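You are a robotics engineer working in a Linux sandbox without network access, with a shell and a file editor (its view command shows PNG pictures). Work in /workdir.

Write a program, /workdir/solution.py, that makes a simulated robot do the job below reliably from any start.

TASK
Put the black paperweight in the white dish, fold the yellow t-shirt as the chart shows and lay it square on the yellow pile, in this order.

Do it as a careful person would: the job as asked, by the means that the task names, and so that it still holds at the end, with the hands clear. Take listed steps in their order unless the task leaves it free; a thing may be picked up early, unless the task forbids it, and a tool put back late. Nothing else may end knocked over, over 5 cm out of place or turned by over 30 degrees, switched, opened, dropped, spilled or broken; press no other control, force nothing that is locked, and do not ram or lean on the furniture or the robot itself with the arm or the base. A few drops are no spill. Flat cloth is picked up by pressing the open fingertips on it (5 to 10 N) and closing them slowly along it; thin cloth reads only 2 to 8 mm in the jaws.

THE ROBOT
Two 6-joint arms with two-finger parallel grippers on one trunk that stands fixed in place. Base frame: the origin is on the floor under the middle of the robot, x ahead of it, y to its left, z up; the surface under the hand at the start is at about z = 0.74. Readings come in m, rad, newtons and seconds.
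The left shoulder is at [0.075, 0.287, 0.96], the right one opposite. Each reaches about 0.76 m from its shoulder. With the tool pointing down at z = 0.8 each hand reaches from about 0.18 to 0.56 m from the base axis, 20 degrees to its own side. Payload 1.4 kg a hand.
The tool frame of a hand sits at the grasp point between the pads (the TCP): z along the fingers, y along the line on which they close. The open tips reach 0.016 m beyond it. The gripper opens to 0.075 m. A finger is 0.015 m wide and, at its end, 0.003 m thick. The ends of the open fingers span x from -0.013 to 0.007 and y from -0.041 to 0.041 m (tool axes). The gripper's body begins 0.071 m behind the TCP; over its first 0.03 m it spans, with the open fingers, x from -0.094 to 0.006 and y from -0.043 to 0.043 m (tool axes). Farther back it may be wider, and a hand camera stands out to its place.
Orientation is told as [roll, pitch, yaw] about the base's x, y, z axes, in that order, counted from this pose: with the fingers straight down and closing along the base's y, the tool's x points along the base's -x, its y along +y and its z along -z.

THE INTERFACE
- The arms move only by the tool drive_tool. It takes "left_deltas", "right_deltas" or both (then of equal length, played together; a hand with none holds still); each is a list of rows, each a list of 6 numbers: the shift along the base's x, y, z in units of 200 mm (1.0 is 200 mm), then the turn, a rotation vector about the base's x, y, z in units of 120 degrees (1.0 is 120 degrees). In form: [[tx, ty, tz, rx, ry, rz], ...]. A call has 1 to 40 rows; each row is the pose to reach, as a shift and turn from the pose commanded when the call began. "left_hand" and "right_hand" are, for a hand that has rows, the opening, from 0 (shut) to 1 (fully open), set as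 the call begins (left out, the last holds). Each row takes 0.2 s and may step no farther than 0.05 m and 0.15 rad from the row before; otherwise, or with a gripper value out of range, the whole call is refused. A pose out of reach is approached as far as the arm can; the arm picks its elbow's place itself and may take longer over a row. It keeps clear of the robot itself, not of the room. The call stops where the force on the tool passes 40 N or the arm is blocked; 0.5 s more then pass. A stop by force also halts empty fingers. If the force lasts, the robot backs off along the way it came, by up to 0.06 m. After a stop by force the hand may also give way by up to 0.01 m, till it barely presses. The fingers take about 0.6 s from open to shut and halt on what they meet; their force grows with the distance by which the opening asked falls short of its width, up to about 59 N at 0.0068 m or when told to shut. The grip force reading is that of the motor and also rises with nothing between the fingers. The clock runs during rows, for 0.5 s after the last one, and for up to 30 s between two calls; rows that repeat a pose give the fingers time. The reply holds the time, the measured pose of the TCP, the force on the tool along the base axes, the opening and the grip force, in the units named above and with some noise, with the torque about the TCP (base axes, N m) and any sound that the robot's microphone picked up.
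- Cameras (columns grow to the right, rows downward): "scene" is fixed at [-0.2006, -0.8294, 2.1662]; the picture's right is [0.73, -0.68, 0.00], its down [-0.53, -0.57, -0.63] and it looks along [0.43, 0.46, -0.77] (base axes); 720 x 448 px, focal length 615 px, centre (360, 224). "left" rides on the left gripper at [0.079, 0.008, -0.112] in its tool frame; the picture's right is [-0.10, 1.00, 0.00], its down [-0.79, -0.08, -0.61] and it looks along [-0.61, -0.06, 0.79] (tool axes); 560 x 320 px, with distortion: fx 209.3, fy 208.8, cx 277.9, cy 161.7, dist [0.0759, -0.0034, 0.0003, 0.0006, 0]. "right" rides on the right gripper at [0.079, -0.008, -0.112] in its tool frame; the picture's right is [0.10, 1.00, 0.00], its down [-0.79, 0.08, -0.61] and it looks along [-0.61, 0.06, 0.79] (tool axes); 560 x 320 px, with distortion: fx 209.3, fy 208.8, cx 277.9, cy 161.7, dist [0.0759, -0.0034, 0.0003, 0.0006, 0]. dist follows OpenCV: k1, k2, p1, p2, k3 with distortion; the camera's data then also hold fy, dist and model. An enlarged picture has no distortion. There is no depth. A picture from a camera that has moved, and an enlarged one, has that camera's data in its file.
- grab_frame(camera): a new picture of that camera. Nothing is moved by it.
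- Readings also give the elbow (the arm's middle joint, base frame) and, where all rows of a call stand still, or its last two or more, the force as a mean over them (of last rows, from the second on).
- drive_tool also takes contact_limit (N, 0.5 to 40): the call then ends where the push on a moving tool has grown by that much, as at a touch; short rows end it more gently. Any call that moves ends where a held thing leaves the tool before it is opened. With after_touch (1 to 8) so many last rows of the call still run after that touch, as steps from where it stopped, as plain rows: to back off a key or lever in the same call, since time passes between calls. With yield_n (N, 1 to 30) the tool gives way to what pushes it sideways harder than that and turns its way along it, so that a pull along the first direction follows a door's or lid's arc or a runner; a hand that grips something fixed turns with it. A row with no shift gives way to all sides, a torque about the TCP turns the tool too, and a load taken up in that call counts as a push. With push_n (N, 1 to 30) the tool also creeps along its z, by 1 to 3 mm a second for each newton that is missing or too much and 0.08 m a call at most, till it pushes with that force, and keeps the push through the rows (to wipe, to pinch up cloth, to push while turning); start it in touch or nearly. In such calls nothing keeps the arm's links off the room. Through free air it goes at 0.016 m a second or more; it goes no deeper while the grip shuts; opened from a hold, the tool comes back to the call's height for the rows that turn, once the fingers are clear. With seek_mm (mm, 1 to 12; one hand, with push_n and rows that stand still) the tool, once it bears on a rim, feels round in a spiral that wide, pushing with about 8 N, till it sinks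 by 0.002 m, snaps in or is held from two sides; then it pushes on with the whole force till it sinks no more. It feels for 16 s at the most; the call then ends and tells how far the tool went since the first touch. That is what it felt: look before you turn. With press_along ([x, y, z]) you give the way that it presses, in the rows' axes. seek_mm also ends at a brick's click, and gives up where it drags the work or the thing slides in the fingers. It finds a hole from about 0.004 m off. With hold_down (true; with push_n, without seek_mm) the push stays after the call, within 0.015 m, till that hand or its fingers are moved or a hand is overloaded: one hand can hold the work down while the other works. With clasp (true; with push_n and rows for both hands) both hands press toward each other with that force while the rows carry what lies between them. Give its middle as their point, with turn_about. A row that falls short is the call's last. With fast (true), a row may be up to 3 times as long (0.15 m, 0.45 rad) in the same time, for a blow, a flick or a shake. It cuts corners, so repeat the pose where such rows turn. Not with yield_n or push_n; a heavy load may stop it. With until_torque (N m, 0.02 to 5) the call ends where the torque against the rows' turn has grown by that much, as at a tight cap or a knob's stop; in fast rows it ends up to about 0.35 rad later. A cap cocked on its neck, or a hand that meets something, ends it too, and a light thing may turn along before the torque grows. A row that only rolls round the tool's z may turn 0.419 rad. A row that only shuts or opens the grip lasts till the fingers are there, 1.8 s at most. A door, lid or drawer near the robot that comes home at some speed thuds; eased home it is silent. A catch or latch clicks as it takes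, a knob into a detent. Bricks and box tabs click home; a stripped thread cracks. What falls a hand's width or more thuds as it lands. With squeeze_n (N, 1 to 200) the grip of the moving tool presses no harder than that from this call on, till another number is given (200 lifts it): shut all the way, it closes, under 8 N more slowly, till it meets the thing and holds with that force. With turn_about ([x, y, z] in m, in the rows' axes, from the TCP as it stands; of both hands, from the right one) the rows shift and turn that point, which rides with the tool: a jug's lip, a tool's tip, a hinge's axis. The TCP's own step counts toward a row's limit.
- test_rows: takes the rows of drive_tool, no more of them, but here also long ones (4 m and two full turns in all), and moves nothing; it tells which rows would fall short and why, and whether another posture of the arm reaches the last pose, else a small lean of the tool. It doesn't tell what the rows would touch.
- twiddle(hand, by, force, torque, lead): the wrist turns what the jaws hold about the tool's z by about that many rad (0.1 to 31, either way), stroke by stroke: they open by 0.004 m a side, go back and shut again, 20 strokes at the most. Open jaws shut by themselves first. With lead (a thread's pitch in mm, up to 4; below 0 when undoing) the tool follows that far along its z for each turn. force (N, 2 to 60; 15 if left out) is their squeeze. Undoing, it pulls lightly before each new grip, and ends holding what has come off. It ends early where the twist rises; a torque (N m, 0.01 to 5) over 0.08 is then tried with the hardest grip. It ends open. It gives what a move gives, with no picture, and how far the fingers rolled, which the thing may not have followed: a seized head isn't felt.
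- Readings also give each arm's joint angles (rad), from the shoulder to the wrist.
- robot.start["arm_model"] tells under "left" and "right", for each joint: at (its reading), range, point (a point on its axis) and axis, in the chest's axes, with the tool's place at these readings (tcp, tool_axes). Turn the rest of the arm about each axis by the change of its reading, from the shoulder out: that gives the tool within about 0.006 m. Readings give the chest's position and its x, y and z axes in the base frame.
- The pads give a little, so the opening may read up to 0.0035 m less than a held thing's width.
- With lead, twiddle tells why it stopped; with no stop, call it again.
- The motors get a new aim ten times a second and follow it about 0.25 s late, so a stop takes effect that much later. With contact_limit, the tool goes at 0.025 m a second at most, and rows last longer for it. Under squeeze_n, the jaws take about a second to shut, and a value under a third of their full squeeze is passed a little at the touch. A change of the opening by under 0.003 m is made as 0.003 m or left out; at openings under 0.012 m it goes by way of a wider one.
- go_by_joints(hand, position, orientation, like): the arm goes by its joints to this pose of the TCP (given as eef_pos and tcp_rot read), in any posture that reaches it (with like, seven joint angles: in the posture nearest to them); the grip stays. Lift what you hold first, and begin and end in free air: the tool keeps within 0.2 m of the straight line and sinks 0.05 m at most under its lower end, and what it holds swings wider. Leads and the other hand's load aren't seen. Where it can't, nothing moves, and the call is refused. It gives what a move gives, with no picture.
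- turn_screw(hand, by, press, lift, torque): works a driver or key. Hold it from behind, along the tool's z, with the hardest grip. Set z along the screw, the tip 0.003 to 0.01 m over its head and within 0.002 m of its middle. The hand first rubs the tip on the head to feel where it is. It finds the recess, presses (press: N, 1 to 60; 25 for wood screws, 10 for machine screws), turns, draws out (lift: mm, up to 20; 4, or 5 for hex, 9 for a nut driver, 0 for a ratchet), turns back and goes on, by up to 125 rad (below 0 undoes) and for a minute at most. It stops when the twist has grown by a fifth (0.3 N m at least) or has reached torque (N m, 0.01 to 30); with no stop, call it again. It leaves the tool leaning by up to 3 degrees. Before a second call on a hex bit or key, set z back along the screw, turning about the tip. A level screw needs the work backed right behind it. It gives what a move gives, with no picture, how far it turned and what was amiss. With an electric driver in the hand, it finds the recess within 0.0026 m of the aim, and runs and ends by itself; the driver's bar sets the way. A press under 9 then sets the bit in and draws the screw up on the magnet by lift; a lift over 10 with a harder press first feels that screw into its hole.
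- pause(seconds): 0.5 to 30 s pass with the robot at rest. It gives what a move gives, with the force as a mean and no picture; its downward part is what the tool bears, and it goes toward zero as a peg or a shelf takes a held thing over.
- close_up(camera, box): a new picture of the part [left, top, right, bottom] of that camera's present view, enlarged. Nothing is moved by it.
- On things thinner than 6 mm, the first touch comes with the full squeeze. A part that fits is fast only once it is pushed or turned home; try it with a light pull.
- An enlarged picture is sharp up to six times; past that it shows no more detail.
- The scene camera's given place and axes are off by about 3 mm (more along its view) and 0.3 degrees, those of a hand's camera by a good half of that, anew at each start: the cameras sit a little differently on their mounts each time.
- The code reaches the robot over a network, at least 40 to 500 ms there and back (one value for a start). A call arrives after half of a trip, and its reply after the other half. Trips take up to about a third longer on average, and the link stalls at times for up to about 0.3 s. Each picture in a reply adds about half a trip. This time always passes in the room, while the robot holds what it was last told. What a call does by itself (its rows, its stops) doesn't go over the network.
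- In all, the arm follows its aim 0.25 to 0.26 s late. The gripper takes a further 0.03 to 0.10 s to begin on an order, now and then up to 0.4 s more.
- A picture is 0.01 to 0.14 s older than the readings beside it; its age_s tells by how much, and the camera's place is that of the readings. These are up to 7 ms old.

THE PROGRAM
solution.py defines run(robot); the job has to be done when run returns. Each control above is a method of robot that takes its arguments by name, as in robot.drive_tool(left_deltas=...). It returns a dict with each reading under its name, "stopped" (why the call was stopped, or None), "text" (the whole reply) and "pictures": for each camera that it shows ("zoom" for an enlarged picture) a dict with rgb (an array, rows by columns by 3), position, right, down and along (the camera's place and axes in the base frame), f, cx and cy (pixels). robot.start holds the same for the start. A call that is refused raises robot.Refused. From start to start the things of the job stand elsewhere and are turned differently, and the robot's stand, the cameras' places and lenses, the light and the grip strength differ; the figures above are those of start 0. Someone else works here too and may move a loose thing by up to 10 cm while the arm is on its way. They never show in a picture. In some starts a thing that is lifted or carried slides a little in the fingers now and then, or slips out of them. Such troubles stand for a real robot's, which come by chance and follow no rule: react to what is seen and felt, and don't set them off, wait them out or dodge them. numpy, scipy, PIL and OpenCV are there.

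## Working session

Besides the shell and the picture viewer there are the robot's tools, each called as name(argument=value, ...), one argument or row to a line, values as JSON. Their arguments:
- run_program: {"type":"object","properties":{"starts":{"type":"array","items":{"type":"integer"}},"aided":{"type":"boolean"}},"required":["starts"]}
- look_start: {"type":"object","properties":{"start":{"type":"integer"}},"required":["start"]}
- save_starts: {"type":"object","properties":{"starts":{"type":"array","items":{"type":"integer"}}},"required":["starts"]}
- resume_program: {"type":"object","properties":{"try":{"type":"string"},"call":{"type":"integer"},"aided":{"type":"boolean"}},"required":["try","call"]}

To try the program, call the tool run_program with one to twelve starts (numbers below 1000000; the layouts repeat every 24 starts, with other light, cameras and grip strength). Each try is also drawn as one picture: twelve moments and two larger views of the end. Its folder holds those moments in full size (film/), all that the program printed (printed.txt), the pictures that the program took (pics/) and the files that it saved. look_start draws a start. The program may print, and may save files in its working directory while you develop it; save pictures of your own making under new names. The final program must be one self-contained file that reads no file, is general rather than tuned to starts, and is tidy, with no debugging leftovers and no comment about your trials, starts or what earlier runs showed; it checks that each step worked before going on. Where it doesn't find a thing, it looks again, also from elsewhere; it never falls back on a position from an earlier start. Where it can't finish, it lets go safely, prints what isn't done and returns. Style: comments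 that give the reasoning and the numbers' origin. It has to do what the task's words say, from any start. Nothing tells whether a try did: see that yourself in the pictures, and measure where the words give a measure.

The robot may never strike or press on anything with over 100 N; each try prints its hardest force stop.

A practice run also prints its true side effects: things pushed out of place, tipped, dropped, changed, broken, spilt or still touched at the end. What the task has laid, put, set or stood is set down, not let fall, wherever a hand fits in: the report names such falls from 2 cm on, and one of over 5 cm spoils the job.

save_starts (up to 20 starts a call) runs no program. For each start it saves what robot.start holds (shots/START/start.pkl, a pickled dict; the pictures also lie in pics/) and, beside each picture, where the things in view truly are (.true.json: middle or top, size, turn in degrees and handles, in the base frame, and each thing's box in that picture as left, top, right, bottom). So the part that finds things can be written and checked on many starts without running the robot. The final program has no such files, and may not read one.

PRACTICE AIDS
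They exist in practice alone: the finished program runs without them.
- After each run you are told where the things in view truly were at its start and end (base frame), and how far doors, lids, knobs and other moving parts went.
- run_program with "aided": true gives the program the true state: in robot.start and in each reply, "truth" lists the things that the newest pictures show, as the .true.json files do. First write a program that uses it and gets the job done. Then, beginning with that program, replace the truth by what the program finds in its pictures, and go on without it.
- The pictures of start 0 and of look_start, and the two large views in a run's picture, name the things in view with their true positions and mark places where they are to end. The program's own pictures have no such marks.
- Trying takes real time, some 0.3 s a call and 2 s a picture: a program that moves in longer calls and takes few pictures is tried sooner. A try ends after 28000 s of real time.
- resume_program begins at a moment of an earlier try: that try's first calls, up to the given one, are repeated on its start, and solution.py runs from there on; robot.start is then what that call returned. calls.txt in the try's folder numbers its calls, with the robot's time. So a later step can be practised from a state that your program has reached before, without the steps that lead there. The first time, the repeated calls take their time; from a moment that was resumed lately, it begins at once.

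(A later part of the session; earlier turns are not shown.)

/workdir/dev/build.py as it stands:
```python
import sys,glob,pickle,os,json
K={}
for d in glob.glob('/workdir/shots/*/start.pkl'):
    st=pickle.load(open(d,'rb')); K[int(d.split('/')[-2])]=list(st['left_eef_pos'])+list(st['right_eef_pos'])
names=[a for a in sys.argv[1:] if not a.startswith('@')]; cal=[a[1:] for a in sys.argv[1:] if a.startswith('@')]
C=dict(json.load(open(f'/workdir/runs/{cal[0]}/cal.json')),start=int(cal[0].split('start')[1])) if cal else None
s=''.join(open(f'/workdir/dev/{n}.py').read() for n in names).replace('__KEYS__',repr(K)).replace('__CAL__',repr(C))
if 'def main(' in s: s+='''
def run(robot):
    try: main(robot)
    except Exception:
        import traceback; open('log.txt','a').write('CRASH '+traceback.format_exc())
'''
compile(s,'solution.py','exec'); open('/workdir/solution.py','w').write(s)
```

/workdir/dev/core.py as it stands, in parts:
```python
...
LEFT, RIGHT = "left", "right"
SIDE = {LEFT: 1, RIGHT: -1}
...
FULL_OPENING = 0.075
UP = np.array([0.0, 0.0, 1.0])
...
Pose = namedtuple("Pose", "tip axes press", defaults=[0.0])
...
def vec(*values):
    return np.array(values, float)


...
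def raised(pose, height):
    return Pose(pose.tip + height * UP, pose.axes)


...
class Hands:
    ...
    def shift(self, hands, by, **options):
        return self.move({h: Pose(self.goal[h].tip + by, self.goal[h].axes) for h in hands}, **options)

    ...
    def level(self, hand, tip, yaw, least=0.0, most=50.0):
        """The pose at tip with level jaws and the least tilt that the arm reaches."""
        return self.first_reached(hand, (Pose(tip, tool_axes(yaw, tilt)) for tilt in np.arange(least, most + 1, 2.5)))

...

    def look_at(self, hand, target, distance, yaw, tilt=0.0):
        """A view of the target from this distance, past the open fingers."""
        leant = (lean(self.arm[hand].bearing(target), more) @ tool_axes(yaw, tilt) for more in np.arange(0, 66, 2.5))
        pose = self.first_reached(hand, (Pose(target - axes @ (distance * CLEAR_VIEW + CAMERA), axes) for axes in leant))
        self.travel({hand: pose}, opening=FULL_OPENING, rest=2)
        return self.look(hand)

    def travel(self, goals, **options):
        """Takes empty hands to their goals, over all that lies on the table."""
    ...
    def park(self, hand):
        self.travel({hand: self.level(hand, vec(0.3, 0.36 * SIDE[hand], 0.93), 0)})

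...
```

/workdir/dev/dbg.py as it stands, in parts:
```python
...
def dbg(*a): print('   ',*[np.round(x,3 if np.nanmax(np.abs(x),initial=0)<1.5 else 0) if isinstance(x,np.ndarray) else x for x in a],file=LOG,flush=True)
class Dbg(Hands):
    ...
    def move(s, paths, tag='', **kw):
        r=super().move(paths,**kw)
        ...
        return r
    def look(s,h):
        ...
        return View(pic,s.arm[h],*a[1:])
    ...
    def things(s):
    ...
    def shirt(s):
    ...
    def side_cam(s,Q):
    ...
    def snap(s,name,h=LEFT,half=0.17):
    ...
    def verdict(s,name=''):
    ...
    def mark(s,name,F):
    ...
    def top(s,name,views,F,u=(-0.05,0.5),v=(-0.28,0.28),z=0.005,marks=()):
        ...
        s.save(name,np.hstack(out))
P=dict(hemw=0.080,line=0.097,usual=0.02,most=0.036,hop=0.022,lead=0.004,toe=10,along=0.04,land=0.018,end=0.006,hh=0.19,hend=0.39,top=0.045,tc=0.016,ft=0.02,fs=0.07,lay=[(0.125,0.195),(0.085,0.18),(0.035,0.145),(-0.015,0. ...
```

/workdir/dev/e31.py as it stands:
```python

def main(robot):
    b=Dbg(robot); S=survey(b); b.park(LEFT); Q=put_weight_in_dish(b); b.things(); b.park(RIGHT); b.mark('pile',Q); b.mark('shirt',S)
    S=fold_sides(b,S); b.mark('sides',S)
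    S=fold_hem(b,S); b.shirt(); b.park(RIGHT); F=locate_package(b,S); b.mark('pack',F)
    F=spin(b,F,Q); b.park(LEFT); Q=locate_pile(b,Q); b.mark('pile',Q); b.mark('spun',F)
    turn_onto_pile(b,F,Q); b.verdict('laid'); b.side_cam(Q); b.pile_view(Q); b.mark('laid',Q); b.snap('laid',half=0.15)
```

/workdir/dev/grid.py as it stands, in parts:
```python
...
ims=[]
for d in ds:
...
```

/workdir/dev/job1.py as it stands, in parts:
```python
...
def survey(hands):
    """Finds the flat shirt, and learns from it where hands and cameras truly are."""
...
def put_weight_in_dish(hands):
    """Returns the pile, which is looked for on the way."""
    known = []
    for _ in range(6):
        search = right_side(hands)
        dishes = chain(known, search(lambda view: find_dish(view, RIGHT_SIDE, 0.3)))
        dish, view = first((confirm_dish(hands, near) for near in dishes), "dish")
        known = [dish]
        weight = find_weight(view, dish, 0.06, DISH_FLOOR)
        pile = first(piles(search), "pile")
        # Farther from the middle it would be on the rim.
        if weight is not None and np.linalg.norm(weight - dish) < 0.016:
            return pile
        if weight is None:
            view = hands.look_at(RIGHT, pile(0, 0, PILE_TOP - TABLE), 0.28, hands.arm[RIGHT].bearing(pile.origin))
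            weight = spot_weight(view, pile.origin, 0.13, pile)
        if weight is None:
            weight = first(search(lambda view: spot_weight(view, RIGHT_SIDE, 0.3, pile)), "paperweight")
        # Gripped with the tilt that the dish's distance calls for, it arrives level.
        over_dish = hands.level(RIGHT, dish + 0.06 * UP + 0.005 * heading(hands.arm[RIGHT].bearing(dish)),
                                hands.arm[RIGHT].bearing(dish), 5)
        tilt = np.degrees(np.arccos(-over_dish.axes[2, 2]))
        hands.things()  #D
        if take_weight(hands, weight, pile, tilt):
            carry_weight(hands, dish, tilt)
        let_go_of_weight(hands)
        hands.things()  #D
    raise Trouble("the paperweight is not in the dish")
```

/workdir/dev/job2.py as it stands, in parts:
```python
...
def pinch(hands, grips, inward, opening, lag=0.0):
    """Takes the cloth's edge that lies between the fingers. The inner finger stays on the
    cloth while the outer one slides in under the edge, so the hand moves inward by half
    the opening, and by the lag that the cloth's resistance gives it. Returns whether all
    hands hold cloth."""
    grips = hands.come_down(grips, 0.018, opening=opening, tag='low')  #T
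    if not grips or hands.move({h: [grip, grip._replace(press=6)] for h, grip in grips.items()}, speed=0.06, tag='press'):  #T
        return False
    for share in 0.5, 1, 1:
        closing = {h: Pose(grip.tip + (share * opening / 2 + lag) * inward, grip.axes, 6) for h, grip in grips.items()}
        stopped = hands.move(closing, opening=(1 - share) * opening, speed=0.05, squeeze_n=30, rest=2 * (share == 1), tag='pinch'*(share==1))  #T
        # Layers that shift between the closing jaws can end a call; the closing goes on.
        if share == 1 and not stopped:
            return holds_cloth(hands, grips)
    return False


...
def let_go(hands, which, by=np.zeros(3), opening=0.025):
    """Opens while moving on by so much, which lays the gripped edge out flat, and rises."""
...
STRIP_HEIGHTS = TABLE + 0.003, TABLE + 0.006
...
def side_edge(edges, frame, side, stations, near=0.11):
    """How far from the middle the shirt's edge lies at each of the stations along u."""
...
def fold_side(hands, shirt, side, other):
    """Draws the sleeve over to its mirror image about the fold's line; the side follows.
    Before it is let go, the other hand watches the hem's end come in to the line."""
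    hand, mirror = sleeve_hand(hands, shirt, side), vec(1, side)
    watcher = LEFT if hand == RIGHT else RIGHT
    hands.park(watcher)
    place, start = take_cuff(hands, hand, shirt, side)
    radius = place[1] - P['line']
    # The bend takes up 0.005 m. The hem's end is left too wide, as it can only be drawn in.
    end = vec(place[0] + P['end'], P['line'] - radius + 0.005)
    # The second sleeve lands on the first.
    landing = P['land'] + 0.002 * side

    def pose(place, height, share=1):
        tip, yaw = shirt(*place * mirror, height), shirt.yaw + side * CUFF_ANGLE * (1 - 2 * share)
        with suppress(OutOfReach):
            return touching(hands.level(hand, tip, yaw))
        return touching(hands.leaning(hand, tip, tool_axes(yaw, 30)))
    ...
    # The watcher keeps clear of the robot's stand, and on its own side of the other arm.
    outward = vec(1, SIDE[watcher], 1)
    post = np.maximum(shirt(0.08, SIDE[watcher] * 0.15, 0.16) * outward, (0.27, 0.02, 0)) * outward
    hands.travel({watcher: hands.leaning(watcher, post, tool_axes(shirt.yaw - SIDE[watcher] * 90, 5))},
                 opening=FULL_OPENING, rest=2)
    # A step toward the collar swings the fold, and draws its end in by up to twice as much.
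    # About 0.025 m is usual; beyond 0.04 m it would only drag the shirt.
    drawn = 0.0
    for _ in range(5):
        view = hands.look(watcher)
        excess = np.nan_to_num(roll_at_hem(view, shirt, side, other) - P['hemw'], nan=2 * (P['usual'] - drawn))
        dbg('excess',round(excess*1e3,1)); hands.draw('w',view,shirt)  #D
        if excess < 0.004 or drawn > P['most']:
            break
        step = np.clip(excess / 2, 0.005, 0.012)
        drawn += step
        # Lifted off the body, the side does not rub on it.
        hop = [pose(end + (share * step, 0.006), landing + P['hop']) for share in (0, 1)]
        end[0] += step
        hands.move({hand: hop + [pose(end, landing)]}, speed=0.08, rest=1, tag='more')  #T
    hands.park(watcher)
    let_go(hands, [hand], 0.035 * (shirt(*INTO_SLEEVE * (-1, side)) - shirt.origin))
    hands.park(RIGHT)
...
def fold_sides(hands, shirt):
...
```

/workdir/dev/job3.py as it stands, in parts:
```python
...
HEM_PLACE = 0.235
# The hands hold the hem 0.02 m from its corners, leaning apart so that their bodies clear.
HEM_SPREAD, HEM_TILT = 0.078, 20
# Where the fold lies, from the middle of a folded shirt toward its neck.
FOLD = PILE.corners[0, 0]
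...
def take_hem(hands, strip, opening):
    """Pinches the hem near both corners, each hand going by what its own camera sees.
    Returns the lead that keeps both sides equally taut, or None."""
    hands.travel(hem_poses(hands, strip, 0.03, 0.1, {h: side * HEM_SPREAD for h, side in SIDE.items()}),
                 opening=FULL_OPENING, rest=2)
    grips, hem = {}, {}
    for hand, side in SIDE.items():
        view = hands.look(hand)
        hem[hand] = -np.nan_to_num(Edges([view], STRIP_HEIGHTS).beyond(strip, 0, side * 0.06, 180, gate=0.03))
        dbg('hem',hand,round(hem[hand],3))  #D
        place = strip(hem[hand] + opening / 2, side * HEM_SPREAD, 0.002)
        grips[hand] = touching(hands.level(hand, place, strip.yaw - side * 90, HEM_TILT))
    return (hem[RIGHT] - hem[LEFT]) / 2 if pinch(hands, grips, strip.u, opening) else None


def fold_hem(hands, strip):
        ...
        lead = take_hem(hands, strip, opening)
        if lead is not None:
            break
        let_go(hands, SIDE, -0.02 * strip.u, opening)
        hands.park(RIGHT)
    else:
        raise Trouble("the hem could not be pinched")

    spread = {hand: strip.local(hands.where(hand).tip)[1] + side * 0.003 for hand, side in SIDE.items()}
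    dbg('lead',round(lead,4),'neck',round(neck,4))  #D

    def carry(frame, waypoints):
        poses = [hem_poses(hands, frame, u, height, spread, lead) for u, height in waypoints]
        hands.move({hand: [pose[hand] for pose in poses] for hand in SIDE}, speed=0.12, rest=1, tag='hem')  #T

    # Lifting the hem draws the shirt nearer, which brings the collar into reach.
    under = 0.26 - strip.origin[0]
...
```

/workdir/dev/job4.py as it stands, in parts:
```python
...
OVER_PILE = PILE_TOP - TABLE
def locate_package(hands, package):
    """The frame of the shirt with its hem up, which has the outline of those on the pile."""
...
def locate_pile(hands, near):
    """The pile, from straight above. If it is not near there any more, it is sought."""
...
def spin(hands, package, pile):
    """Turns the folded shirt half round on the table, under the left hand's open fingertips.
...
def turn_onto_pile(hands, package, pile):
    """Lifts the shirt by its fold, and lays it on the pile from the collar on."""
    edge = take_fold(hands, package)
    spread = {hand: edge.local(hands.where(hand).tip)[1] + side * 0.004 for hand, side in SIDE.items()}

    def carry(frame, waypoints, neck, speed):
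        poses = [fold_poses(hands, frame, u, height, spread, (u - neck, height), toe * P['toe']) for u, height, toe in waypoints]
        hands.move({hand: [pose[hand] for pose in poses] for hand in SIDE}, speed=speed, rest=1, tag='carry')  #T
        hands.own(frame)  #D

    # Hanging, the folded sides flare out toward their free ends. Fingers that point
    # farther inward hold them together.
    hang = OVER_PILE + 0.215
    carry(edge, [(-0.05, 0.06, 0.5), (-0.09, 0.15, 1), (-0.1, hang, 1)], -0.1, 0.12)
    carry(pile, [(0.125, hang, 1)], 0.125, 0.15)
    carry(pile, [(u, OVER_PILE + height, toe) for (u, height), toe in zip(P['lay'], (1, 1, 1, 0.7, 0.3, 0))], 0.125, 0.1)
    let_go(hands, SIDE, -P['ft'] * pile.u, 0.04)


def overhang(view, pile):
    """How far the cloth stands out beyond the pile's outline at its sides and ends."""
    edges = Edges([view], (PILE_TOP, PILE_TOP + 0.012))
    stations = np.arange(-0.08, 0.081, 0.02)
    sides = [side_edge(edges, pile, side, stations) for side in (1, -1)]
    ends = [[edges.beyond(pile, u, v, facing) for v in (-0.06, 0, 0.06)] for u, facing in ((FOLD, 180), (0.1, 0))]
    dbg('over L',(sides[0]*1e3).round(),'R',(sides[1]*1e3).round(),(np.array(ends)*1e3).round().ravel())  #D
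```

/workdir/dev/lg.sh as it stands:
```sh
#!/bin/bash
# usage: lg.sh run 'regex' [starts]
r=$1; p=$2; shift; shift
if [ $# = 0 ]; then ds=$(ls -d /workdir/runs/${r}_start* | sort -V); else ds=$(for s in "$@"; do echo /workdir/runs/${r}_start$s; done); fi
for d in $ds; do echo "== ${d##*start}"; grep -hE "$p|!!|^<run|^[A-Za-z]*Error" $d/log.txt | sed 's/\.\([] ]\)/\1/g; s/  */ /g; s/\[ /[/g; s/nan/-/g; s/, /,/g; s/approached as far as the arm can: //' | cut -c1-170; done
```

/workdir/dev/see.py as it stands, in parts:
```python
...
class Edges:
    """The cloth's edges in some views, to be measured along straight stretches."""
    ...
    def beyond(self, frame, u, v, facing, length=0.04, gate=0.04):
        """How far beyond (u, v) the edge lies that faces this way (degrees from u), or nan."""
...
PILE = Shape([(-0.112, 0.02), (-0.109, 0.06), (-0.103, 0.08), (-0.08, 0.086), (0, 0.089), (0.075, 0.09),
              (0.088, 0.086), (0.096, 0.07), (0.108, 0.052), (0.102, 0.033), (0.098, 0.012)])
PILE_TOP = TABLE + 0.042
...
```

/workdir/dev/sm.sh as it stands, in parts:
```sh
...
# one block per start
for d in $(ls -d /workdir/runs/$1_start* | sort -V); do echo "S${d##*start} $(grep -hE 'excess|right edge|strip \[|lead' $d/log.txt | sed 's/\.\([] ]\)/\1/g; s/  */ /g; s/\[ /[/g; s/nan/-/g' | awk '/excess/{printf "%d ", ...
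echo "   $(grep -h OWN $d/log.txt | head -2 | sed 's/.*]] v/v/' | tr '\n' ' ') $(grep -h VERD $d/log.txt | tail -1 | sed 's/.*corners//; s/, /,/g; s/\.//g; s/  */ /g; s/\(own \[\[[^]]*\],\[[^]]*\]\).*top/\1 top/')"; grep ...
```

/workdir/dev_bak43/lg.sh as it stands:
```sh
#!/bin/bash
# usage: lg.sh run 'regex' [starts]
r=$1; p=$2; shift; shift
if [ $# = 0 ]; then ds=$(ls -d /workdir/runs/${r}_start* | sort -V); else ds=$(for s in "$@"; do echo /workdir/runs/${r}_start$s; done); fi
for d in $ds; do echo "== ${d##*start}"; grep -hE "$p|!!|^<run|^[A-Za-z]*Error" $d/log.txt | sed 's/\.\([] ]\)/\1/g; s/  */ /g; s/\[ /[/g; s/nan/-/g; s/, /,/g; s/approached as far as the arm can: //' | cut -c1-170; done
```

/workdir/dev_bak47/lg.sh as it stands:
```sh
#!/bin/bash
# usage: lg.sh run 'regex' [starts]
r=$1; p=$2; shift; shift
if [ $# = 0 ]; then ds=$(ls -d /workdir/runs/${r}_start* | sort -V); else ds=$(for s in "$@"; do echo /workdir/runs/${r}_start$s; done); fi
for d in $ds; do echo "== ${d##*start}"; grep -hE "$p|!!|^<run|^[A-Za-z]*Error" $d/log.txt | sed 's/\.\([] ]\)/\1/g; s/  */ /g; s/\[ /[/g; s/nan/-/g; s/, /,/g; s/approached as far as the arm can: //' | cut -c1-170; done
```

```bash
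cd /workdir; dev/sm.sh 049; dev/lg.sh 049 'watch|right edge|strip \[' 2 4 9
```

```text
S0 18 16 4 -3 | [84 85 82] | 12 -3 | L[74 83 81] W[157 167 172] ld -2 nk -2
   v 85 -73 v 85 -84   [[-109,-70],[96,-80],[92,88],[-109,91]] neck [98 9] own [[71,47],[74,-57] top 37
S1 27 3 | [88 84 84] | 12 4 4 -4 | L[70 83 95] W[157 166 174] ld -4 nk -2
   v 90 -76 v 92 -82   [[-107,-73],[94,-97],[102,85],[-108,85]] neck [105 3] own [[50,56],[74,-52] top 34
S2 46 18 7 7 3 | [85 81 89] | 25 16 1 | L[76 84 91] W[160 169 190] ld -2 nk 2
   v 91 -98 v 93 -99   [[-109,-88],[88,-119],[109,71],[-110,77]] neck [107 -32] own [[53,49],[72,-90] top 36
   !![138] STOP stopped in row 2 (left hand): the arm was blocked (arm near the robot's body); the commanded pose is now the measu
S3 27 12 -7 | [79 80 87] | 13 -12 | L[68 75 84] W[147 155 169] ld -1 nk 6
   v 83 -76 v 75 -99   [[-107,-70],[100,-95],[109,77],[-111,79]] neck [108 -15] own [[74,71],[70,-57] top 36
S4 7 8 2 | [82 81 91] | 9 -9 | L[67 74 76] W[148 157 178]
    
   !![107] STOP stopped in row 4 (left hand): the force on the tool passed its limit at 40 N (the readings are from after the stop
   !![119] STOP stopped in row 4 (left hand): the force on the tool passed its limit at 40 N (the readings are from after the stop
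<run_path>.Trouble: the hem could not be pinched
S5 31 15 8 -4 | [84 84 73] | 4 1 | L[88 85 80] W[158 171 175] ld -6 nk 15
   v 88 -86 v 106 -91   [[-99,-85],[113,-94],[96,106],[-120,71]] neck [115 16] own [[69,111],[68,-47] top 35
S6 16 1 | [87 87 88] | 12 0 | L[75 86 94] W[161 173 181] ld -2 nk 1
   v 99 -81 v 96 -97   [[-109,-80],[100,-88],[99,95],[-108,88]] neck [106 4] own [[77,114],[62,-38] top 36
S7 -1 | [83 83 97] | 7 -9 | L[70 79 93] W[153 163 185] ld -1 nk 1
   v 82 -108 v 88 -111   [[-105,-74],[86,-122],[87,96],[-112,88]] neck [101 16] own [[54,63],[78,-67] top 39
   !![91] STOP stopped in row 4 (right hand): the force on the tool passed its limit at 40 N (the readings are from after the stop
S8 17 -1 | [83 82 80] | 29 13 6 0 | L[72 72 91] W[149 157 179] ld -7 nk -2
   v 102 -74 v 98 -80   [[-104,-73],[99,-96],[96,100],[-106,81]] neck [110 12] own [[70,61],[82,-37] top 31
S9 14 5 -8 | [73 78 82] | 30 10 -2 | L[72 80 90] W[142 159 174]
    
<run_path>.Trouble: the hem could not be pinched
S10 22 7 2 | [83 81 97] | 10 9 -12 | L[67 74 95] W[146 159 192] ld -4 nk -1
   v 85 -90 v 85 -113   [[-104,-76],[103,-85],[96,108],[-106,79]] neck [106 6] own [[81,59],[62,-60] top 37
S11 16 4 0 | [85 85 63] | 22 11 3 | L[79 82 97] W[162 168 177] ld -5 nk -6
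   v 79 -89 v 82 -85   [[-105,-79],[98,-83],[96,99],[-117,81]] neck [100 18] own [[56,66],[64,-44] top 37
== 2
 watch right [130 124 118 109 104 92 92 91] [165 164 162 161 -] 167 hem -
 watch right [98 99 97 96 94 90 92 94] [166 165 164 163 -] 167 hem -
 watch right [89 89 89 89 90 89 92 95] [165 165 164 164 -] 167 hem -
 watch right [89 89 87 87 87 87 91 96] [165 165 163 163 -] 167 hem -
 watch right [81 85 85 84 83 82 88 94] [167 167 165 165 -] 167 hem -
 right edge [85 83 82 81 82 84 87 89] 0.7
 watch right [106 97 93 91 - - - 91] [79 83 83 82 83] 78 hem -
 watch right [98 93 92 92 - - - 94] [77 82 82 81 82] 78 hem -
 watch right [82 78 82 81 - - - 94] [76 82 82 82 82] 78 hem -
 strip [76 79 83 84 85 86 88 91] [84 84 84 85 88 91 - 98] [160 163 166 169 173 176 - 190] 1.0 -0.004
 strip [75 77 80 82 82 83 84 87] [82 - 85 87 91 93 - 100] [158 - 166 170 173 176 - 188] 1.0 0.014
 !![138] STOP stopped in row 2 (left hand): the arm was blocked (arm near the robot's body); the commanded pose is now the measured one
== 4
 watch left [95 89 89 89 - - 95 -] [162 161 160 159 158] 167 hem -2.0
 watch left [95 90 90 90 - - 94 -] [162 161 161 159 158] 167 hem -2.0
 watch left [90 85 81 79 - - 91 -] [161 161 160 160 159] 167 hem -5.0
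 right edge [82 80 81 81 82 83 87 91] 0.93
 watch right [95 91 86 87 - - 97 98] [70 73 76 77 76] 75 hem -3.0
 watch right [78 75 72 74 - - 90 94] [67 72 76 78 77] 75 hem -7.0
 strip [67 70 73 74 75 76 76 76] [80 80 81 83 87 92 95 102] [148 150 154 157 162 168 172 178] 1.0 0.005
 strip [69 73 75 76 78 78 79 80] [77 77 80 84 87 90 - 99] [146 150 155 159 164 168 - 179] 1.0 -0.002
 strip [70 74 80 83 86 87 89 91] [74 75 77 79 80 83 - 88] [144 149 156 162 167 170 - 179] 1.0 0.001
 !![107] STOP stopped in row 4 (left hand): the force on the tool passed its limit at 40 N (the readings are from after the stop); the commanded pose is now the measured 
 strip [70 75 79 83 84 85 87 88] [75 76 78 80 82 85 86 91] [145 151 157 163 166 170 173 179] 1.0 -0.001
 !![119] STOP stopped in row 4 (left hand): the force on the tool passed its limit at 40 N (the readings are from after the stop); the commanded pose is now the measured 
<run_path>.Trouble: the hem could not be pinched
== 9
 watch right [92 93 92 91 90 90 92 95] [170 168 166 164 -] 167 hem -0.0
 watch right [85 87 88 89 90 88 90 94] [167 165 164 162 -] 167 hem 3.0
 watch right [68 74 75 78 82 84 87 93] [169 167 166 163 -] 167 hem 2.0
 right edge [73 73 75 78 80 80 81 82] 0.93
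 watch right [112 107 102 98 - - - 99] [65 69 69 70 71] 66 hem -1.0
 watch right [93 87 82 83 - - - 97] [64 69 69 71 72] 66 hem -3.0
 watch right [82 77 78 82 - - - 99] [62 67 69 70 71] 66 hem -5.0
 strip [72 75 77 80 86 86 88 90] [71 71 76 79 80 81 81 84] [142 146 152 159 166 167 169 174] 1.0 0.006
 strip [70 75 77 81 83 83 85 86] [72 73 79 81 84 84 86 88] [142 148 155 162 167 167 171 174] 1.0 -0.002
 strip [71 78 79 83 84 85 87 88] [69 71 76 79 81 82 83 85] [140 148 155 162 166 167 170 173] 1.0 0.0
<run_path>.Trouble: the hem could not be pinched
```

```bash
cd /workdir; for s in 0 1 2 3 4 5 6 7 8 9 10 11; do echo == $s; grep -hE '^\[[0-9]+\] (press|pinch|low) .*\|' runs/049_start$s/log.txt | head -3 | cut -c1-200 | sed 's/t=[0-9]* w=[0-9]* //; s/  */ /g; s/\[ /[/g'; done; grep -h -A3 -B3 'passed its limit' runs/049_start4/calls.txt | cut -c1-300 | head -20; ls runs/049_start4 | head -80 | tr '\n' ' '
```

```text
== 0
[89] low l [0.285 0.19 0.77 ] e=[-5 3 -3] 1d F=[0 1 2] o=39.9 | r [0.287 0.044 0.77 ] e=[-2 -2 -3] 1d F=[1 0 2] o=39.9
[91] press l [0.288 0.188 0.741] e=[-8 4 -3] 2d F=[0 0 8] o=32.1 | r [0.288 0.044 0.743] e=[-3 -4 -1] 1d F=[0 0 10] o=31.8
[93] pinch l [0.3 0.189 0.741] e=[-13 4 -4] 3d F=[-2 -1 6] o=3.3 | r [0.299 0.044 0.743] e=[-9 -5 -2] 2d F=[-3 -3 10] o=2.7
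== 1
[93] low l [0.253 0.195 0.768] e=[-4 4 -5] 1d F=[0 1 1] o=33.0 | r [0.253 0.046 0.771] e=[-1 -4 -1] 1d F=[0 -1 2] o=33.3
[95] press l [0.255 0.192 0.74 ] e=[-6 4 -5] 2d F=[2 0 6] o=33.0 | r [0.251 0.05 0.743] e=[-3 -5 -1] 2d F=[0 1 10] o=33.0
[97] pinch l [0.267 0.192 0.74 ] e=[-10 3 -5] 2d F=[-2 1 5] o=3.3 | r [0.262 0.05 0.743] e=[-8 -6 -1] 2d F=[-3 -3 8] o=2.3
== 2
[99] low l [0.263 0.225 0.77 ] e=[-7 3 -3] 2d F=[0 0 0] o=32.8 | r [0.257 0.077 0.77 ] e=[-2 -5 -2] 1d F=[0 0 1] o=32.8
[101] press l [0.273 0.222 0.743] e=[-4 3 -2] 1d F=[0 1 12] o=32.4 | r [0.259 0.082 0.746] e=[-3 -4 2] 1d F=[0 0 12] o=32.4
[103] pinch l [0.287 0.221 0.743] e=[-6 2 -2] 2d F=[-2 0 7] o=6.1 | r [0.268 0.082 0.747] e=[-10 -3 2] 2d F=[-3 -4 12] o=2.5
== 3
[91] low l [0.252 0.228 0.771] e=[-4 1 -2] 1d F=[0 0 1] o=34.9 | r [0.249 0.084 0.771] e=[1 -3 -2] 1d F=[0 0 2] o=35.0
[93] press l [0.255 0.229 0.745] e=[-4 3 0] 1d F=[0 0 12] o=31.8 | r [0.245 0.083 0.743] e=[-2 -6 -2] 1d F=[0 -2 10] o=32.0
[95] pinch l [0.268 0.228 0.744] e=[-7 2 -1] 2d F=[-3 -1 9] o=5.1 | r [0.255 0.082 0.743] e=[-7 -7 -2] 2d F=[-3 -3 8] o=1.5
== 4
[91] low l [0.251 0.147 0.77 ] e=[-5 4 -2] 1d F=[1 1 1] o=35.0 | r [0.244 -0.002 0.77 ] e=[0 -5 -2] 1d F=[0 -1 2] o=36.0
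[93] press l [0.254 0.144 0.743] e=[-5 4 -2] 2d F=[0 1 9] o=31.9 | r [0.242 0.001 0.744] e=[-2 -7 -1] 1d F=[-1 0 9] o=31.9
[95] pinch l [0.267 0.143 0.743] e=[-9 3 -2] 2d F=[-2 1 10] o=5.6 | r [0.255 -0. 0.743] e=[-5 -8 -2] 2d F=[-3 -3 9] o=0.3
== 5
[89] low l [0.307 0.234 0.769] e=[-5 2 -3] 1d F=[1 0 2] o=34.7 | r [0.291 0.088 0.772] e=[-1 -4 -1] 1d F=[0 -1 2] o=31.9
[91] press l [0.309 0.233 0.743] e=[-7 4 -2] 1d F=[-1 0 12] o=31.6 | r [0.291 0.088 0.743] e=[-1 -7 -2] 1d F=[2 1 11] o=31.9
[93] pinch l [0.321 0.233 0.742] e=[-11 5 -2] 3d F=[-4 -1 12] o=3.1 | r [0.301 0.087 0.743] e=[-7 -7 -1] 2d F=[-2 -1 8] o=1.5
== 6
[89] low l [0.249 0.21 0.771] e=[-5 2 -2] 1d F=[0 0 2] o=32.2 | r [0.253 0.066 0.77 ] e=[-1 -1 -3] 1d F=[0 0 0] o=32.5
[91] press l [0.25 0.21 0.742] e=[-9 3 -3] 2d F=[0 0 7] o=31.9 | r [0.253 0.065 0.744] e=[-2 -3 -1] 1d F=[0 0 10] o=31.9
[93] pinch l [0.263 0.21 0.742] e=[-12 3 -3] 2d F=[-3 -1 6] o=2.8 | r [0.264 0.065 0.744] e=[-8 -4 -1] 2d F=[-3 -4 9] o=2.5
== 7
[89] low l [0.258 0.071 0.77 ] e=[-1 2 -3] 1d F=[0 0 1] o=32.0 | r [0.266 -0.074 0.77 ] e=[0 -2 -3] 1d F=[1 0 2] o=32.0
[91] press l [0.255 0.074 0.742] e=[0 0 0] 0d F=[-1 0 2] o=32.0 | r [0.262 -0.074 0.744] e=[0 0 0] 0d F=[0 0 4] o=31.6
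[101] low l [0.258 0.071 0.771] e=[-2 1 -1] 1d F=[1 0 1] o=32.0 | r [0.262 -0.076 0.769] e=[-4 -5 -4] 1d F=[0 0 2] o=32.0
== 8
[89] low l [0.294 0.186 0.77 ] e=[-5 3 -3] 1d F=[1 0 2] o=33.3 | r [0.278 0.039 0.77 ] e=[-2 -4 -3] 1d F=[1 0 2] o=34.3
[91] press l [0.298 0.185 0.741] e=[-7 5 -4] 2d F=[0 0 6] o=30.2 | r [0.279 0.042 0.743] e=[-2 -5 -2] 1d F=[1 1 10] o=31.2
[93] pinch l [0.308 0.184 0.741] e=[-13 5 -4] 3d F=[-3 0 7] o=4.4 | r [0.289 0.041 0.744] e=[-7 -5 -1] 2d F=[-4 -2 9] o=1.6
== 9
[89] low l [0.266 0.212 0.77 ] e=[-7 3 -3] 1d F=[1 0 1] o=35.0 | r [0.26 0.066 0.771] e=[-1 -2 -2] 1d F=[1 -1 1] o=35.0
[91] press l [0.27 0.211 0.743] e=[-10 5 -2] 2d F=[-1 0 7] o=32.0 | r [0.259 0.066 0.744] e=[-3 -5 -1] 1d F=[1 -1 12] o=32.0
[93] pinch l [0.284 0.211 0.742] e=[-13 5 -2] 3d F=[-4 0 10] o=0.0 | r [0.27 0.066 0.744] e=[-8 -5 -1] 2d F=[-3 -3 9] o=0.0
== 10
[93] low l [0.252 0.15 0.77 ] e=[-7 3 -3] 2d F=[0 0 1] o=32.9 | r [0.259 -0.001 0.77 ] e=[0 -6 -2] 1d F=[0 0 1] o=32.9
[95] press l [0.256 0.149 0.743] e=[-9 5 -2] 2d F=[-1 -1 13] o=32.5 | r [0.255 0.003 0.744] e=[-4 -8 -1] 2d F=[-1 -1 12] o=32.9
[97] pinch l [0.269 0.149 0.743] e=[-12 4 -2] 3d F=[-1 1 13] o=4.2 | r [0.266 0.003 0.743] e=[-8 -10 -2] 3d F=[-3 -2 9] o=2.1
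== 11
[93] low l [0.256 0.195 0.77 ] e=[-6 4 -3] 2d F=[1 1 1] o=33.6 | r [0.259 0.046 0.771] e=[-1 -4 -2] 1d F=[1 0 1] o=33.6
[95] press l [0.263 0.192 0.745] e=[-5 5 0] 1d F=[0 1 15] o=30.4 | r [0.261 0.05 0.745] e=[0 -4 0] 1d F=[0 -1 10] o=30.4
[97] pinch l [0.276 0.191 0.745] e=[-9 3 0] 2d F=[-4 1 12] o=4.5 | r [0.271 0.052 0.744] e=[-6 -3 0] 1d F=[-2 -2 7] o=2.6
002_left.pkl 003_right.pkl 005_left.pkl 006_right.pkl 008_left.pkl 009_right.pkl 011_left.pkl 012_right.pkl 015_right.pkl 017_right.pkl 019_right.pkl 021_right.pkl 028_right.pkl 035_right.pkl 037_right.pkl 040_left.pkl 043_right.pkl 051_left.pkl 051_w.png 053_left.pkl 053_w.png 055_left.pkl 055_w.png 061_left.pkl 063_a.png 063_left.pkl 066_left.pkl 074_right.pkl 074_w.png 076_right.pkl 076_w.png 082_b.png 082_left.pkl 086_b.png 086_left.pkl 089_left.pkl 090_right.pkl 100_b.png 100_left.pkl 103_left.pkl 104_right.pkl 112_b.png 112_left.pkl 115_left.pkl 116_right.pkl cal.json calls.txt film film.png log.txt pics printed.txt solution.py 
```

```bash
cd /workdir; sed -n '1,4p' runs/049_start4/calls.txt | cut -c1-300; sed -n '104,110p' runs/049_start4/calls.txt | cut -c1-400; cat runs/049_start4/printed.txt | tail -5 | cut -c1-300; grep -hE -B3 -A2 'STOP' runs/049_start4/log.txt | cut -c1-260; grep -hE -B3 -A2 'STOP' runs/049_start2/log.txt | cut -c1-260
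```

```text
1 4.3 s drive_tool
2 4.6 s grab_frame
3 5.0 s grab_frame
4 8.0 s drive_tool
104 208.7 s grab_frame
105 211.0 s drive_tool
106 212.0 s drive_tool
107 213.5 s drive_tool
108 214.9 s drive_tool
109 216.3 s drive_tool
110 220.7 s drive_tool
    hem left 0.006
    hem right 0.0
[105] low    t=211 w=902 l [0.255 0.146 0.77 ] e=[-3  3 -3] 1d F=[-1  1  1] o=32.2 | r [ 0.247 -0.002  0.77 ] e=[-1 -4 -3] 1d F=[ 0 -1  2] o=31.6
   !![107] STOP stopped in row 4 (left hand): the force on the tool passed its limit at 40 N (the readings are from after the stop); the commanded pose is now the measured one
[107] press  t=214 w=921 l [0.255 0.145 0.744] e=[0 0 0] 0d F=[-1  0  2] o=32.2 | r [ 0.246 -0.001  0.743] e=[0 0 0] 0d F=[-1  0  3] o=31.6
    strip [70. 75. 79. 83. 84. 85. 87. 88.] [75. 76. 78. 80. 82. 85. 86. 91.] [145. 151. 157. 163. 166. 170. 173. 179.] 1.0 -0.001
--
    hem left 0.003
    hem right 0.0
[117] low    t=232 w=968 l [0.248 0.146 0.769] e=[-4  3 -3] 1d F=[0 0 2] o=35.0 | r [ 0.246 -0.002  0.771] e=[-1 -4 -2] 1d F=[ 0 -1  2] o=36.3
   !![119] STOP stopped in row 4 (left hand): the force on the tool passed its limit at 40 N (the readings are from after the stop); the commanded pose is now the measured one
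[119] press  t=234 w=984 l [0.25  0.145 0.744] e=[0 0 0] 0d F=[-2  0  3] o=31.9 | r [ 0.246 -0.002  0.743] e=[0 0 0] 0d F=[-1  0  2] o=32.2
CRASH Traceback (most recent call last):
OWN  253 [[-17, 55, 79], [-20, -66, 51], [22, -9, 44]] v 93 -99
[136] carry  t=263 w=1631 l [ 0.22  -0.221  0.813] e=[ 7 -1  2] 2d F=[0 4 0] o=6.1 | r [ 0.231 -0.347  0.808] e=[ 0  1 -1] 1d F=[0 0 2] o=5.0
OWN  70 [[142, 53, 43], [159, -87, 50], [195, -30, 43]] v 84 -118
   !![138] STOP stopped in row 2 (left hand): the arm was blocked (arm near the robot's body); the commanded pose is now the measured one
VERDICT laid corners [[-109, -88], [88, -119], [109, 71], [-110, 77]] neck [107. -32.] own [[53, 49], [72, -90], [49, 21], [50, -54]] top 36
    over L [85. 84. 85. 86. 90. 92. 91. 86. 83.] R [ 90.  95.  99. 103. 108. 112. 115. 117.  nan] [-1.  1. nan  4. 12. 10.]
```

```bash
cd /workdir; for s in 0 1 2 3 5 6 7 8 10 11; do echo == $s; grep -hE 'package' runs/049_start$s/log.txt | tail -2 | sed 's/\.\([] ]\)/\1/g; s/  */ /g; s/\[ /[/g'; grep -hE '^\[[0-9]+\] (pinch) .*\|' runs/049_start$s/log.txt | tail -1 | cut -c1-200 | sed 's/t=[0-9]* w=[0-9]* //; s/  */ /g; s/\[ /[/g'; grep -h OWN runs/049_start$s/log.txt | sed 's/, /,/g' | tr '\n' ' '; echo; done
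```

```text
== 0
 package [86 87 89 89] [88 85 83 79] fold [-5 -2 -4] 0.78 0.3
 package [84 82 82 81] [85 86 88 89] fold [-3 -0 -2] 0.79 172.7
[121] pinch l [0.474 0.104 0.753] e=[15 -3 5] 3d F=[4 -1 7] o=6.6 | r [0.457 -0.014 0.751] e=[15 5 6] 3d F=[4 2 6] o=5.7
OWN  255 [[-45,47,84],[-34,-34,65],[1,13,52]] v 85 -73 OWN  246 [[-23,43,61],[-20,-53,53],[25,5,45]] v 85 -84 OWN  72 [[154,49,43],[157,-55,49],[179,11,43]] v 92 -79 
== 1
 package [84 87 88 89] [88 84 82 81] fold [-1 -0 -4] 0.78 1.3
 package [85 83 84 85] [87 86 88 88] fold [-3 1 -2] 0.92 176.3
[125] pinch l [0.465 0.11 0.751] e=[15 -1 3] 3d F=[3 -1 6] o=6.3 | r [0.461 -0.009 0.75 ] e=[15 4 4] 3d F=[4 1 6] o=5.6
OWN  253 [[-44,53,85],[-35,-33,66],[-4,21,48]] v 90 -76 OWN  250 [[-20,51,73],[-16,-40,59],[16,13,44]] v 92 -82 OWN  69 [[137,56,47],[160,-54,48],[192,2,43]] v 88 -98 
== 2
 package [86 88 89 91] [91 89 93 96] fold [-2 -1 -9] 0.86 -1.4
 package [88 90 94 98] [88 86 89 91] fold [-3 1 -4] 0.85 179.0
[131] pinch l [0.458 0.115 0.753] e=[15 0 6] 4d F=[3 0 6] o=6.5 | r [0.463 -0.005 0.752] e=[15 5 6] 4d F=[4 1 6] o=5.0
OWN  257 [[-34,53,91],[-35,-69,62],[4,-11,48]] v 91 -98 OWN  253 [[-17,55,79],[-20,-66,51],[22,-9,44]] v 93 -99 OWN  70 [[142,53,43],[159,-87,50],[195,-30,43]] v 84 -118 
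== 3
 package [84 86 88 89] [82 84 84 82] fold [-1 0 -5] 0.74 -5.6
 package [80 78 79 80] [83 88 90 89] fold [-2 -1 nan] 0.72 172.4
[123] pinch l [0.481 0.096 0.754] e=[19 -1 6] 4d F=[4 0 6] o=4.8 | r [0.461 -0.023 0.751] e=[16 1 5] 3d F=[4 1 7] o=5.6
OWN  255 [[-29,61,75],[-42,-50,68],[7,-10,46]] v 83 -76 OWN  251 [[-6,58,59],[-12,-56,60],[34,-21,49]] v 75 -99 OWN  70 [[162,75,51],[156,-54,49],[195,-13,43]] v 89 -92 
== 5
 package [86 87 88 91] [103 110 115 117] fold [3 3 -5] 0.53 4.4
 package [89 92 98 103] [86 88 89 90] fold [1 8 5] 0.68 174.2
[121] pinch l [0.487 0.094 0.753] e=[16 -1 6] 4d F=[4 -1 6] o=5.9 | r [0.481 -0.027 0.75 ] e=[15 0 5] 3d F=[4 0 6] o=5.3
OWN  255 [[-22,76,73],[-31,-57,85],[20,8,39]] v 88 -86 OWN  253 [[3,87,70],[-4,-42,70],[32,17,41]] v 106 -91 OWN  71 [[160,110,46],[160,-47,49],[208,10,40]] v 100 -102 
== 6
 package [87 87 89 88] [97 92 87 87] fold [-8 -0 -3] 0.89 4.0
 package [92 90 88 89] [87 86 89 90] fold [-5 4 1] 0.92 173.4
[121] pinch l [0.478 0.106 0.752] e=[14 -2 4] 3d F=[2 -1 6] o=5.0 | r [0.461 -0.013 0.75 ] e=[14 3 5] 3d F=[4 1 5] o=6.2
OWN  254 [[-40,78,71],[-35,-36,72],[-1,9,45]] v 99 -81 OWN  252 [[-8,70,55],[-15,-41,69],[27,-7,45]] v 96 -97 OWN  73 [[165,112,36],[148,-40,56],[194,-3,43]] v 94 -93 
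== 7
 package [85 87 89 91] [95 93 90 93] fold [-2 -0 -6] 0.81 3.5
 package [86 87 92 95] [86 86 89 90] fold [-5 -1 -4] 0.98 178.1
[134] pinch l [0.465 0.12 0.753] e=[13 1 5] 3d F=[4 0 6] o=7.0 | r [0.467 0.002 0.751] e=[15 5 6] 4d F=[5 2 6] o=3.5
OWN  256 [[-31,54,88],[-47,-80,43],[2,18,54]] v 82 -108 OWN  253 [[-11,56,77],[-37,-52,43],[20,15,52]] v 88 -111 OWN  73 [[138,62,49],[163,-68,45],[185,14,43]] v 94 -124 
== 8
 package [85 85 87 90] [83 81 84 86] fold [-1 -0 -6] 0.87 -2.2
 package [77 79 84 87] [86 86 88 89] fold [-2 -0 -2] 0.81 181.3
[121] pinch l [0.458 0.121 0.751] e=[15 1 3] 4d F=[3 0 4] o=6.0 | r [0.466 0.001 0.751] e=[16 4 6] 3d F=[4 2 5] o=5.2
OWN  255 [[-39,56,82],[-32,-15,70],[-9,28,52]] v 102 -74 OWN  252 [[-3,64,69],[-11,-35,60],[20,17,52]] v 98 -80 OWN  68 [[150,64,44],[160,-33,51],[190,14,43]] v 96 -92 
== 10
 package [84 86 89 91] [102 103 101 100] fold [-1 -0 -5] 0.7 4.9
 package [88 90 95 98] [85 88 88 90] fold [-3 1 -1] 0.84 175.1
[125] pinch l [0.481 0.104 0.753] e=[17 -2 5] 4d F=[3 -1 6] o=4.9 | r [0.472 -0.016 0.75 ] e=[14 3 4] 3d F=[4 1 5] o=5.6
OWN  255 [[-29,40,75],[-37,-56,76],[16,2,48]] v 85 -90 OWN  251 [[3,37,53],[-19,-68,68],[32,-16,46]] v 85 -113 OWN  77 [[165,56,53],[147,-65,47],[191,2,43]] v 103 -88 
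== 11
 package [86 87 88 89] [93 87 87 85] fold [-3 -1 -4] 0.91 2.1
 package [85 87 88 89] [86 88 89 87] fold [-1 0 -5] 0.94 179.2
[125] pinch l [0.466 0.118 0.752] e=[16 1 4] 3d F=[4 0 6] o=6.1 | r [0.466 -0.004 0.75 ] e=[14 2 5] 3d F=[4 1 6] o=6.1
OWN  255 [[-37,53,86],[-33,-41,75],[16,9,47]] v 79 -89 OWN  251 [[-16,53,70],[-10,-39,64],[33,8,41]] v 82 -85 OWN  73 [[141,55,48],[146,-53,55],[186,1,43]] v 82 -100 
```

```bash
cd /workdir; python3 dev/grid.py 049 '*_pk.png,*_pile.png' 260 2 5 6 7 10
```

```text
(520, 1800, 3) 15
```

View /tmp/sheet.png

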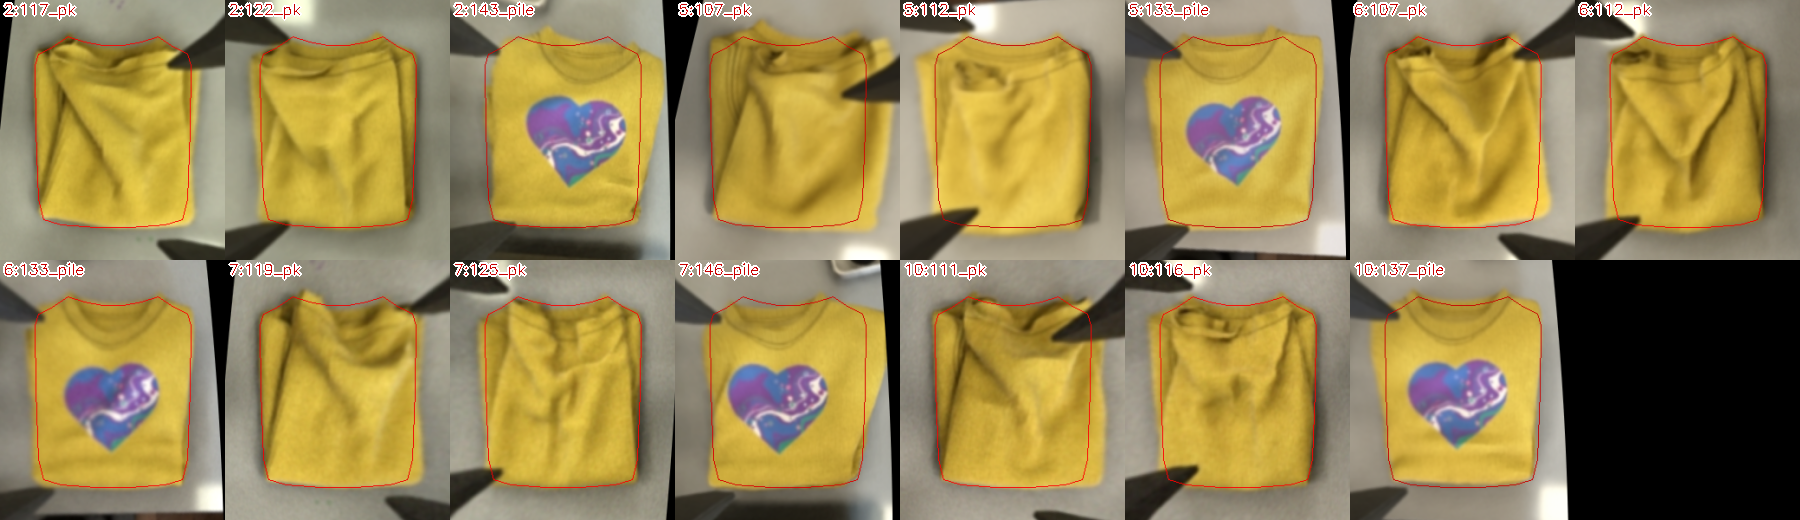

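```bash
cd /workdir; cp -r dev dev_bak49; python3 - <<'E'
import re
def sub(f,a,b,n=1):
    s=open(f'/workdir/dev/{f}.py').read(); assert s.count(a)>=1,(f,a); open(f'/workdir/dev/{f}.py','w').write(s.replace(a,b) if n==0 else s.replace(a,b,n))
sub('core','''    def look_at(self, hand, target, distance, yaw, tilt=0.0):
        """A view of the target from this distance, past the open fingers."""''','''    def look_at(self, hand, target, distance, yaw, tilt=0.0, opening=FULL_OPENING):
        """A view of the target from this distance, past the fingers."""''')
sub('core','self.travel({hand: pose}, opening=FULL_OPENING, rest=2)\n        return self.look(hand)','self.travel({hand: pose}, opening=opening, rest=2)\n        return self.look(hand)')
sub('job2',"""    if not grips or hands.move({h: [grip, grip._replace(press=6)] for h, grip in grips.items()}, speed=0.06, tag='press'):  #T""",
"""    # Any faster, a fingertip that meets the bare table gives a knock of 40 N.
    if not grips or hands.move({h: [grip, grip._replace(press=6)] for h, grip in grips.items()}, speed=0.03, tag='press'):  #T""")
sub('job2',"""    radius = place[1] - P['line']
""","""    line = P['line'] - P['line2'] * side
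    radius = place[1] - line
""")
sub('job2',"end = vec(place[0] + P['end'], P['line'] - radius + 0.005)","end = vec(place[0] + P['end'] - P['end2'] * side, line - radius + 0.005)")
sub('job2',"for _ in range(5):\n        view = hands.look(watcher)","for _ in range(6):\n        view = hands.look(watcher)")
sub('job2',"if excess < 0.004 or drawn","if excess < P['thr'] or drawn")
sub('job2',"step = np.clip(excess / 2, 0.005, 0.012)","step = np.clip(excess / 3, 0.003, 0.012)")
sub('job3','''# The hands hold the hem 0.02 m from its corners, leaning apart so that their bodies clear.
HEM_SPREAD, HEM_TILT = 0.078, 20''','''# The hands lean apart on the hem. At this tilt their bodies clear each other by 0.02 m
# with the fingertips so far from the middle.
HEM_TILT, LEAST_SPREAD = 26, 0.066''')
sub('job3','{h: side * HEM_SPREAD for h, side in SIDE.items()}','{h: side * LEAST_SPREAD for h, side in SIDE.items()}')
sub('job3','''        view = hands.look(hand)
        hem[hand] = -np.nan_to_num(Edges([view], STRIP_HEIGHTS).beyond(strip, 0, side * 0.06, 180, gate=0.03))
        dbg('hem',hand,round(hem[hand],3))  #D
        place = strip(hem[hand] + opening / 2, side * HEM_SPREAD, 0.002)
''','''        edges = Edges([hands.look(hand)], STRIP_HEIGHTS)
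        hem[hand] = -np.nan_to_num(edges.beyond(strip, 0, side * 0.055, 180, gate=0.03))
        corner = P['hemw'] + np.nan_to_num(edges.beyond(strip, 0.03, side * P['hemw'], side * 90, gate=0.03))
        dbg('hem',hand,round(hem[hand],3),round(corner,3))  #D
        place = strip(hem[hand] + opening / 2, side * max(corner - P['inset'], LEAST_SPREAD), 0.002)
''')
sub('job3',"[1] + side * 0.003 for hand","[1] + side * P['taut'] for hand")
sub('job4','''    def carry(frame, waypoints, neck, speed):''','''    def carry(frame, waypoints, neck, **options):''')
sub('job4',"speed=speed, rest=1, tag='carry')  #T","tag='carry', **options)  #T")
sub('job4',"-0.1, 0.12)\n    carry(pile, [(0.125, hang, 1)], 0.125, 0.15)","-0.1, speed=0.12, rest=1)\n    carry(pile, [(0.125, hang, 1)], 0.125, speed=0.15, rest=1)")
sub('job4',"""0.125, 0.1)
    let_go(hands, SIDE, -P['ft'] * pile.u, 0.04)""","""0.125, speed=0.1, rest=1)
    u, height = P['lay'][-1]
    carry(pile, [(u - P['ft'], OVER_PILE + height, 0)], 0.125, speed=0.06, opening=0.04)
    hands.shift(SIDE, 0.06 * UP, speed=0.15)""")
s=open('/workdir/dev/job4.py').read()
s=s[:s.index('def overhang')]+'''def outline_on_pile(hands, pile):
    """How far from the pile's middle the cloth reaches at the left and right of each station."""
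    # Shut, the fingers hide only the neck.
    view = hands.look_at(RIGHT, pile(0, 0, OVER_PILE), 0.39, pile.yaw, -17, opening=0)
    edges = Edges([view], (PILE_TOP, PILE_TOP + 0.012))
    sides = np.array([side_edge(edges, pile, side, PILE_STATIONS) for side in (1, -1)])
    ends = [[edges.beyond(pile, u, v, facing) for v in (-0.06, 0, 0.06)] for u, facing in ((FOLD, 180), (0.1, 0))]  #D
    dbg('over L',(sides[0]*1e3).round(),'R',(sides[1]*1e3).round(),(np.array(ends)*1e3).round().ravel()); hands.top('pile',[view],pile,u=(-0.15,0.15),v=(-0.13,0.13),z=0.06,marks=[PILE.corners])  #D
    return sides


PILE_STATIONS = np.arange(-0.08, 0.081, 0.04)


def square_up(hands, pile):
    """Pushes in what hangs over the pile's sides, with the back of the shut fingers."""
    for _ in range(3):
        sides = np.nan_to_num(outline_on_pile(hands, pile))
        if sides.max() < P['out']:
            return
        for side, edge in zip((1, -1), sides):
            for u, v in zip(PILE_STATIONS, edge):
                if v >= P['out']:
                    start = hands.level(RIGHT, pile(u, side * (v + 0.018), OVER_PILE - 0.006), pile.yaw)
                    hands.travel({RIGHT: raised(start, 0.06)}, opening=0)
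                    end = Pose(pile(u, side * P['in'], OVER_PILE - 0.006), start.axes)
                    hands.move({RIGHT: [start, end]}, speed=0.06, rest=1, tag='tuck')  #T
                    hands.move({RIGHT: [start, raised(start, 0.06)]}, speed=0.1)
        hands.verdict('tucked')  #D
    outline_on_pile(hands, pile)
'''
open('/workdir/dev/job4.py','w').write(s)
s=open('/workdir/dev/dbg.py').read()
s=re.sub(r"    def pile_view\(s,Q\):\n.*\n","",s)
s=s.replace("hemw=0.080,line=0.097,usual=0.02,","hemw=0.086,thr=0.006,line=0.094,line2=0.003,end2=0.002,inset=0.014,taut=0.005,out=0.102,usual=0.012,").replace("end=0.006","end=0.002").replace("P=dict(","P=dict(**{'in':0.088},")
open('/workdir/dev/dbg.py','w').write(s)
open('/workdir/dev/e31.py','w').write('''
def main(robot):
    b=Dbg(robot); S=survey(b); b.park(LEFT); Q=put_weight_in_dish(b); b.things(); b.park(RIGHT); b.mark('pile',Q); b.mark('shirt',S)
    S=fold_sides(b,S); b.mark('sides',S)
    S=fold_hem(b,S); b.shirt(); b.park(RIGHT); F=locate_package(b,S); b.mark('pack',F)
    F=spin(b,F,Q); b.park(LEFT); Q=locate_pile(b,Q); b.mark('pile',Q); b.mark('spun',F)
    turn_onto_pile(b,F,Q); b.verdict('laid'); b.side_cam(Q); b.mark('laid',Q); b.snap('laid',half=0.15); n=b.n; square_up(b,Q)
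    if b.n>n+3: b.snap('tucked',half=0.15)
''')
E
python3 dev/build.py core see dbg job1 job2 job3 job4 e31
```

```text
(no output)
```

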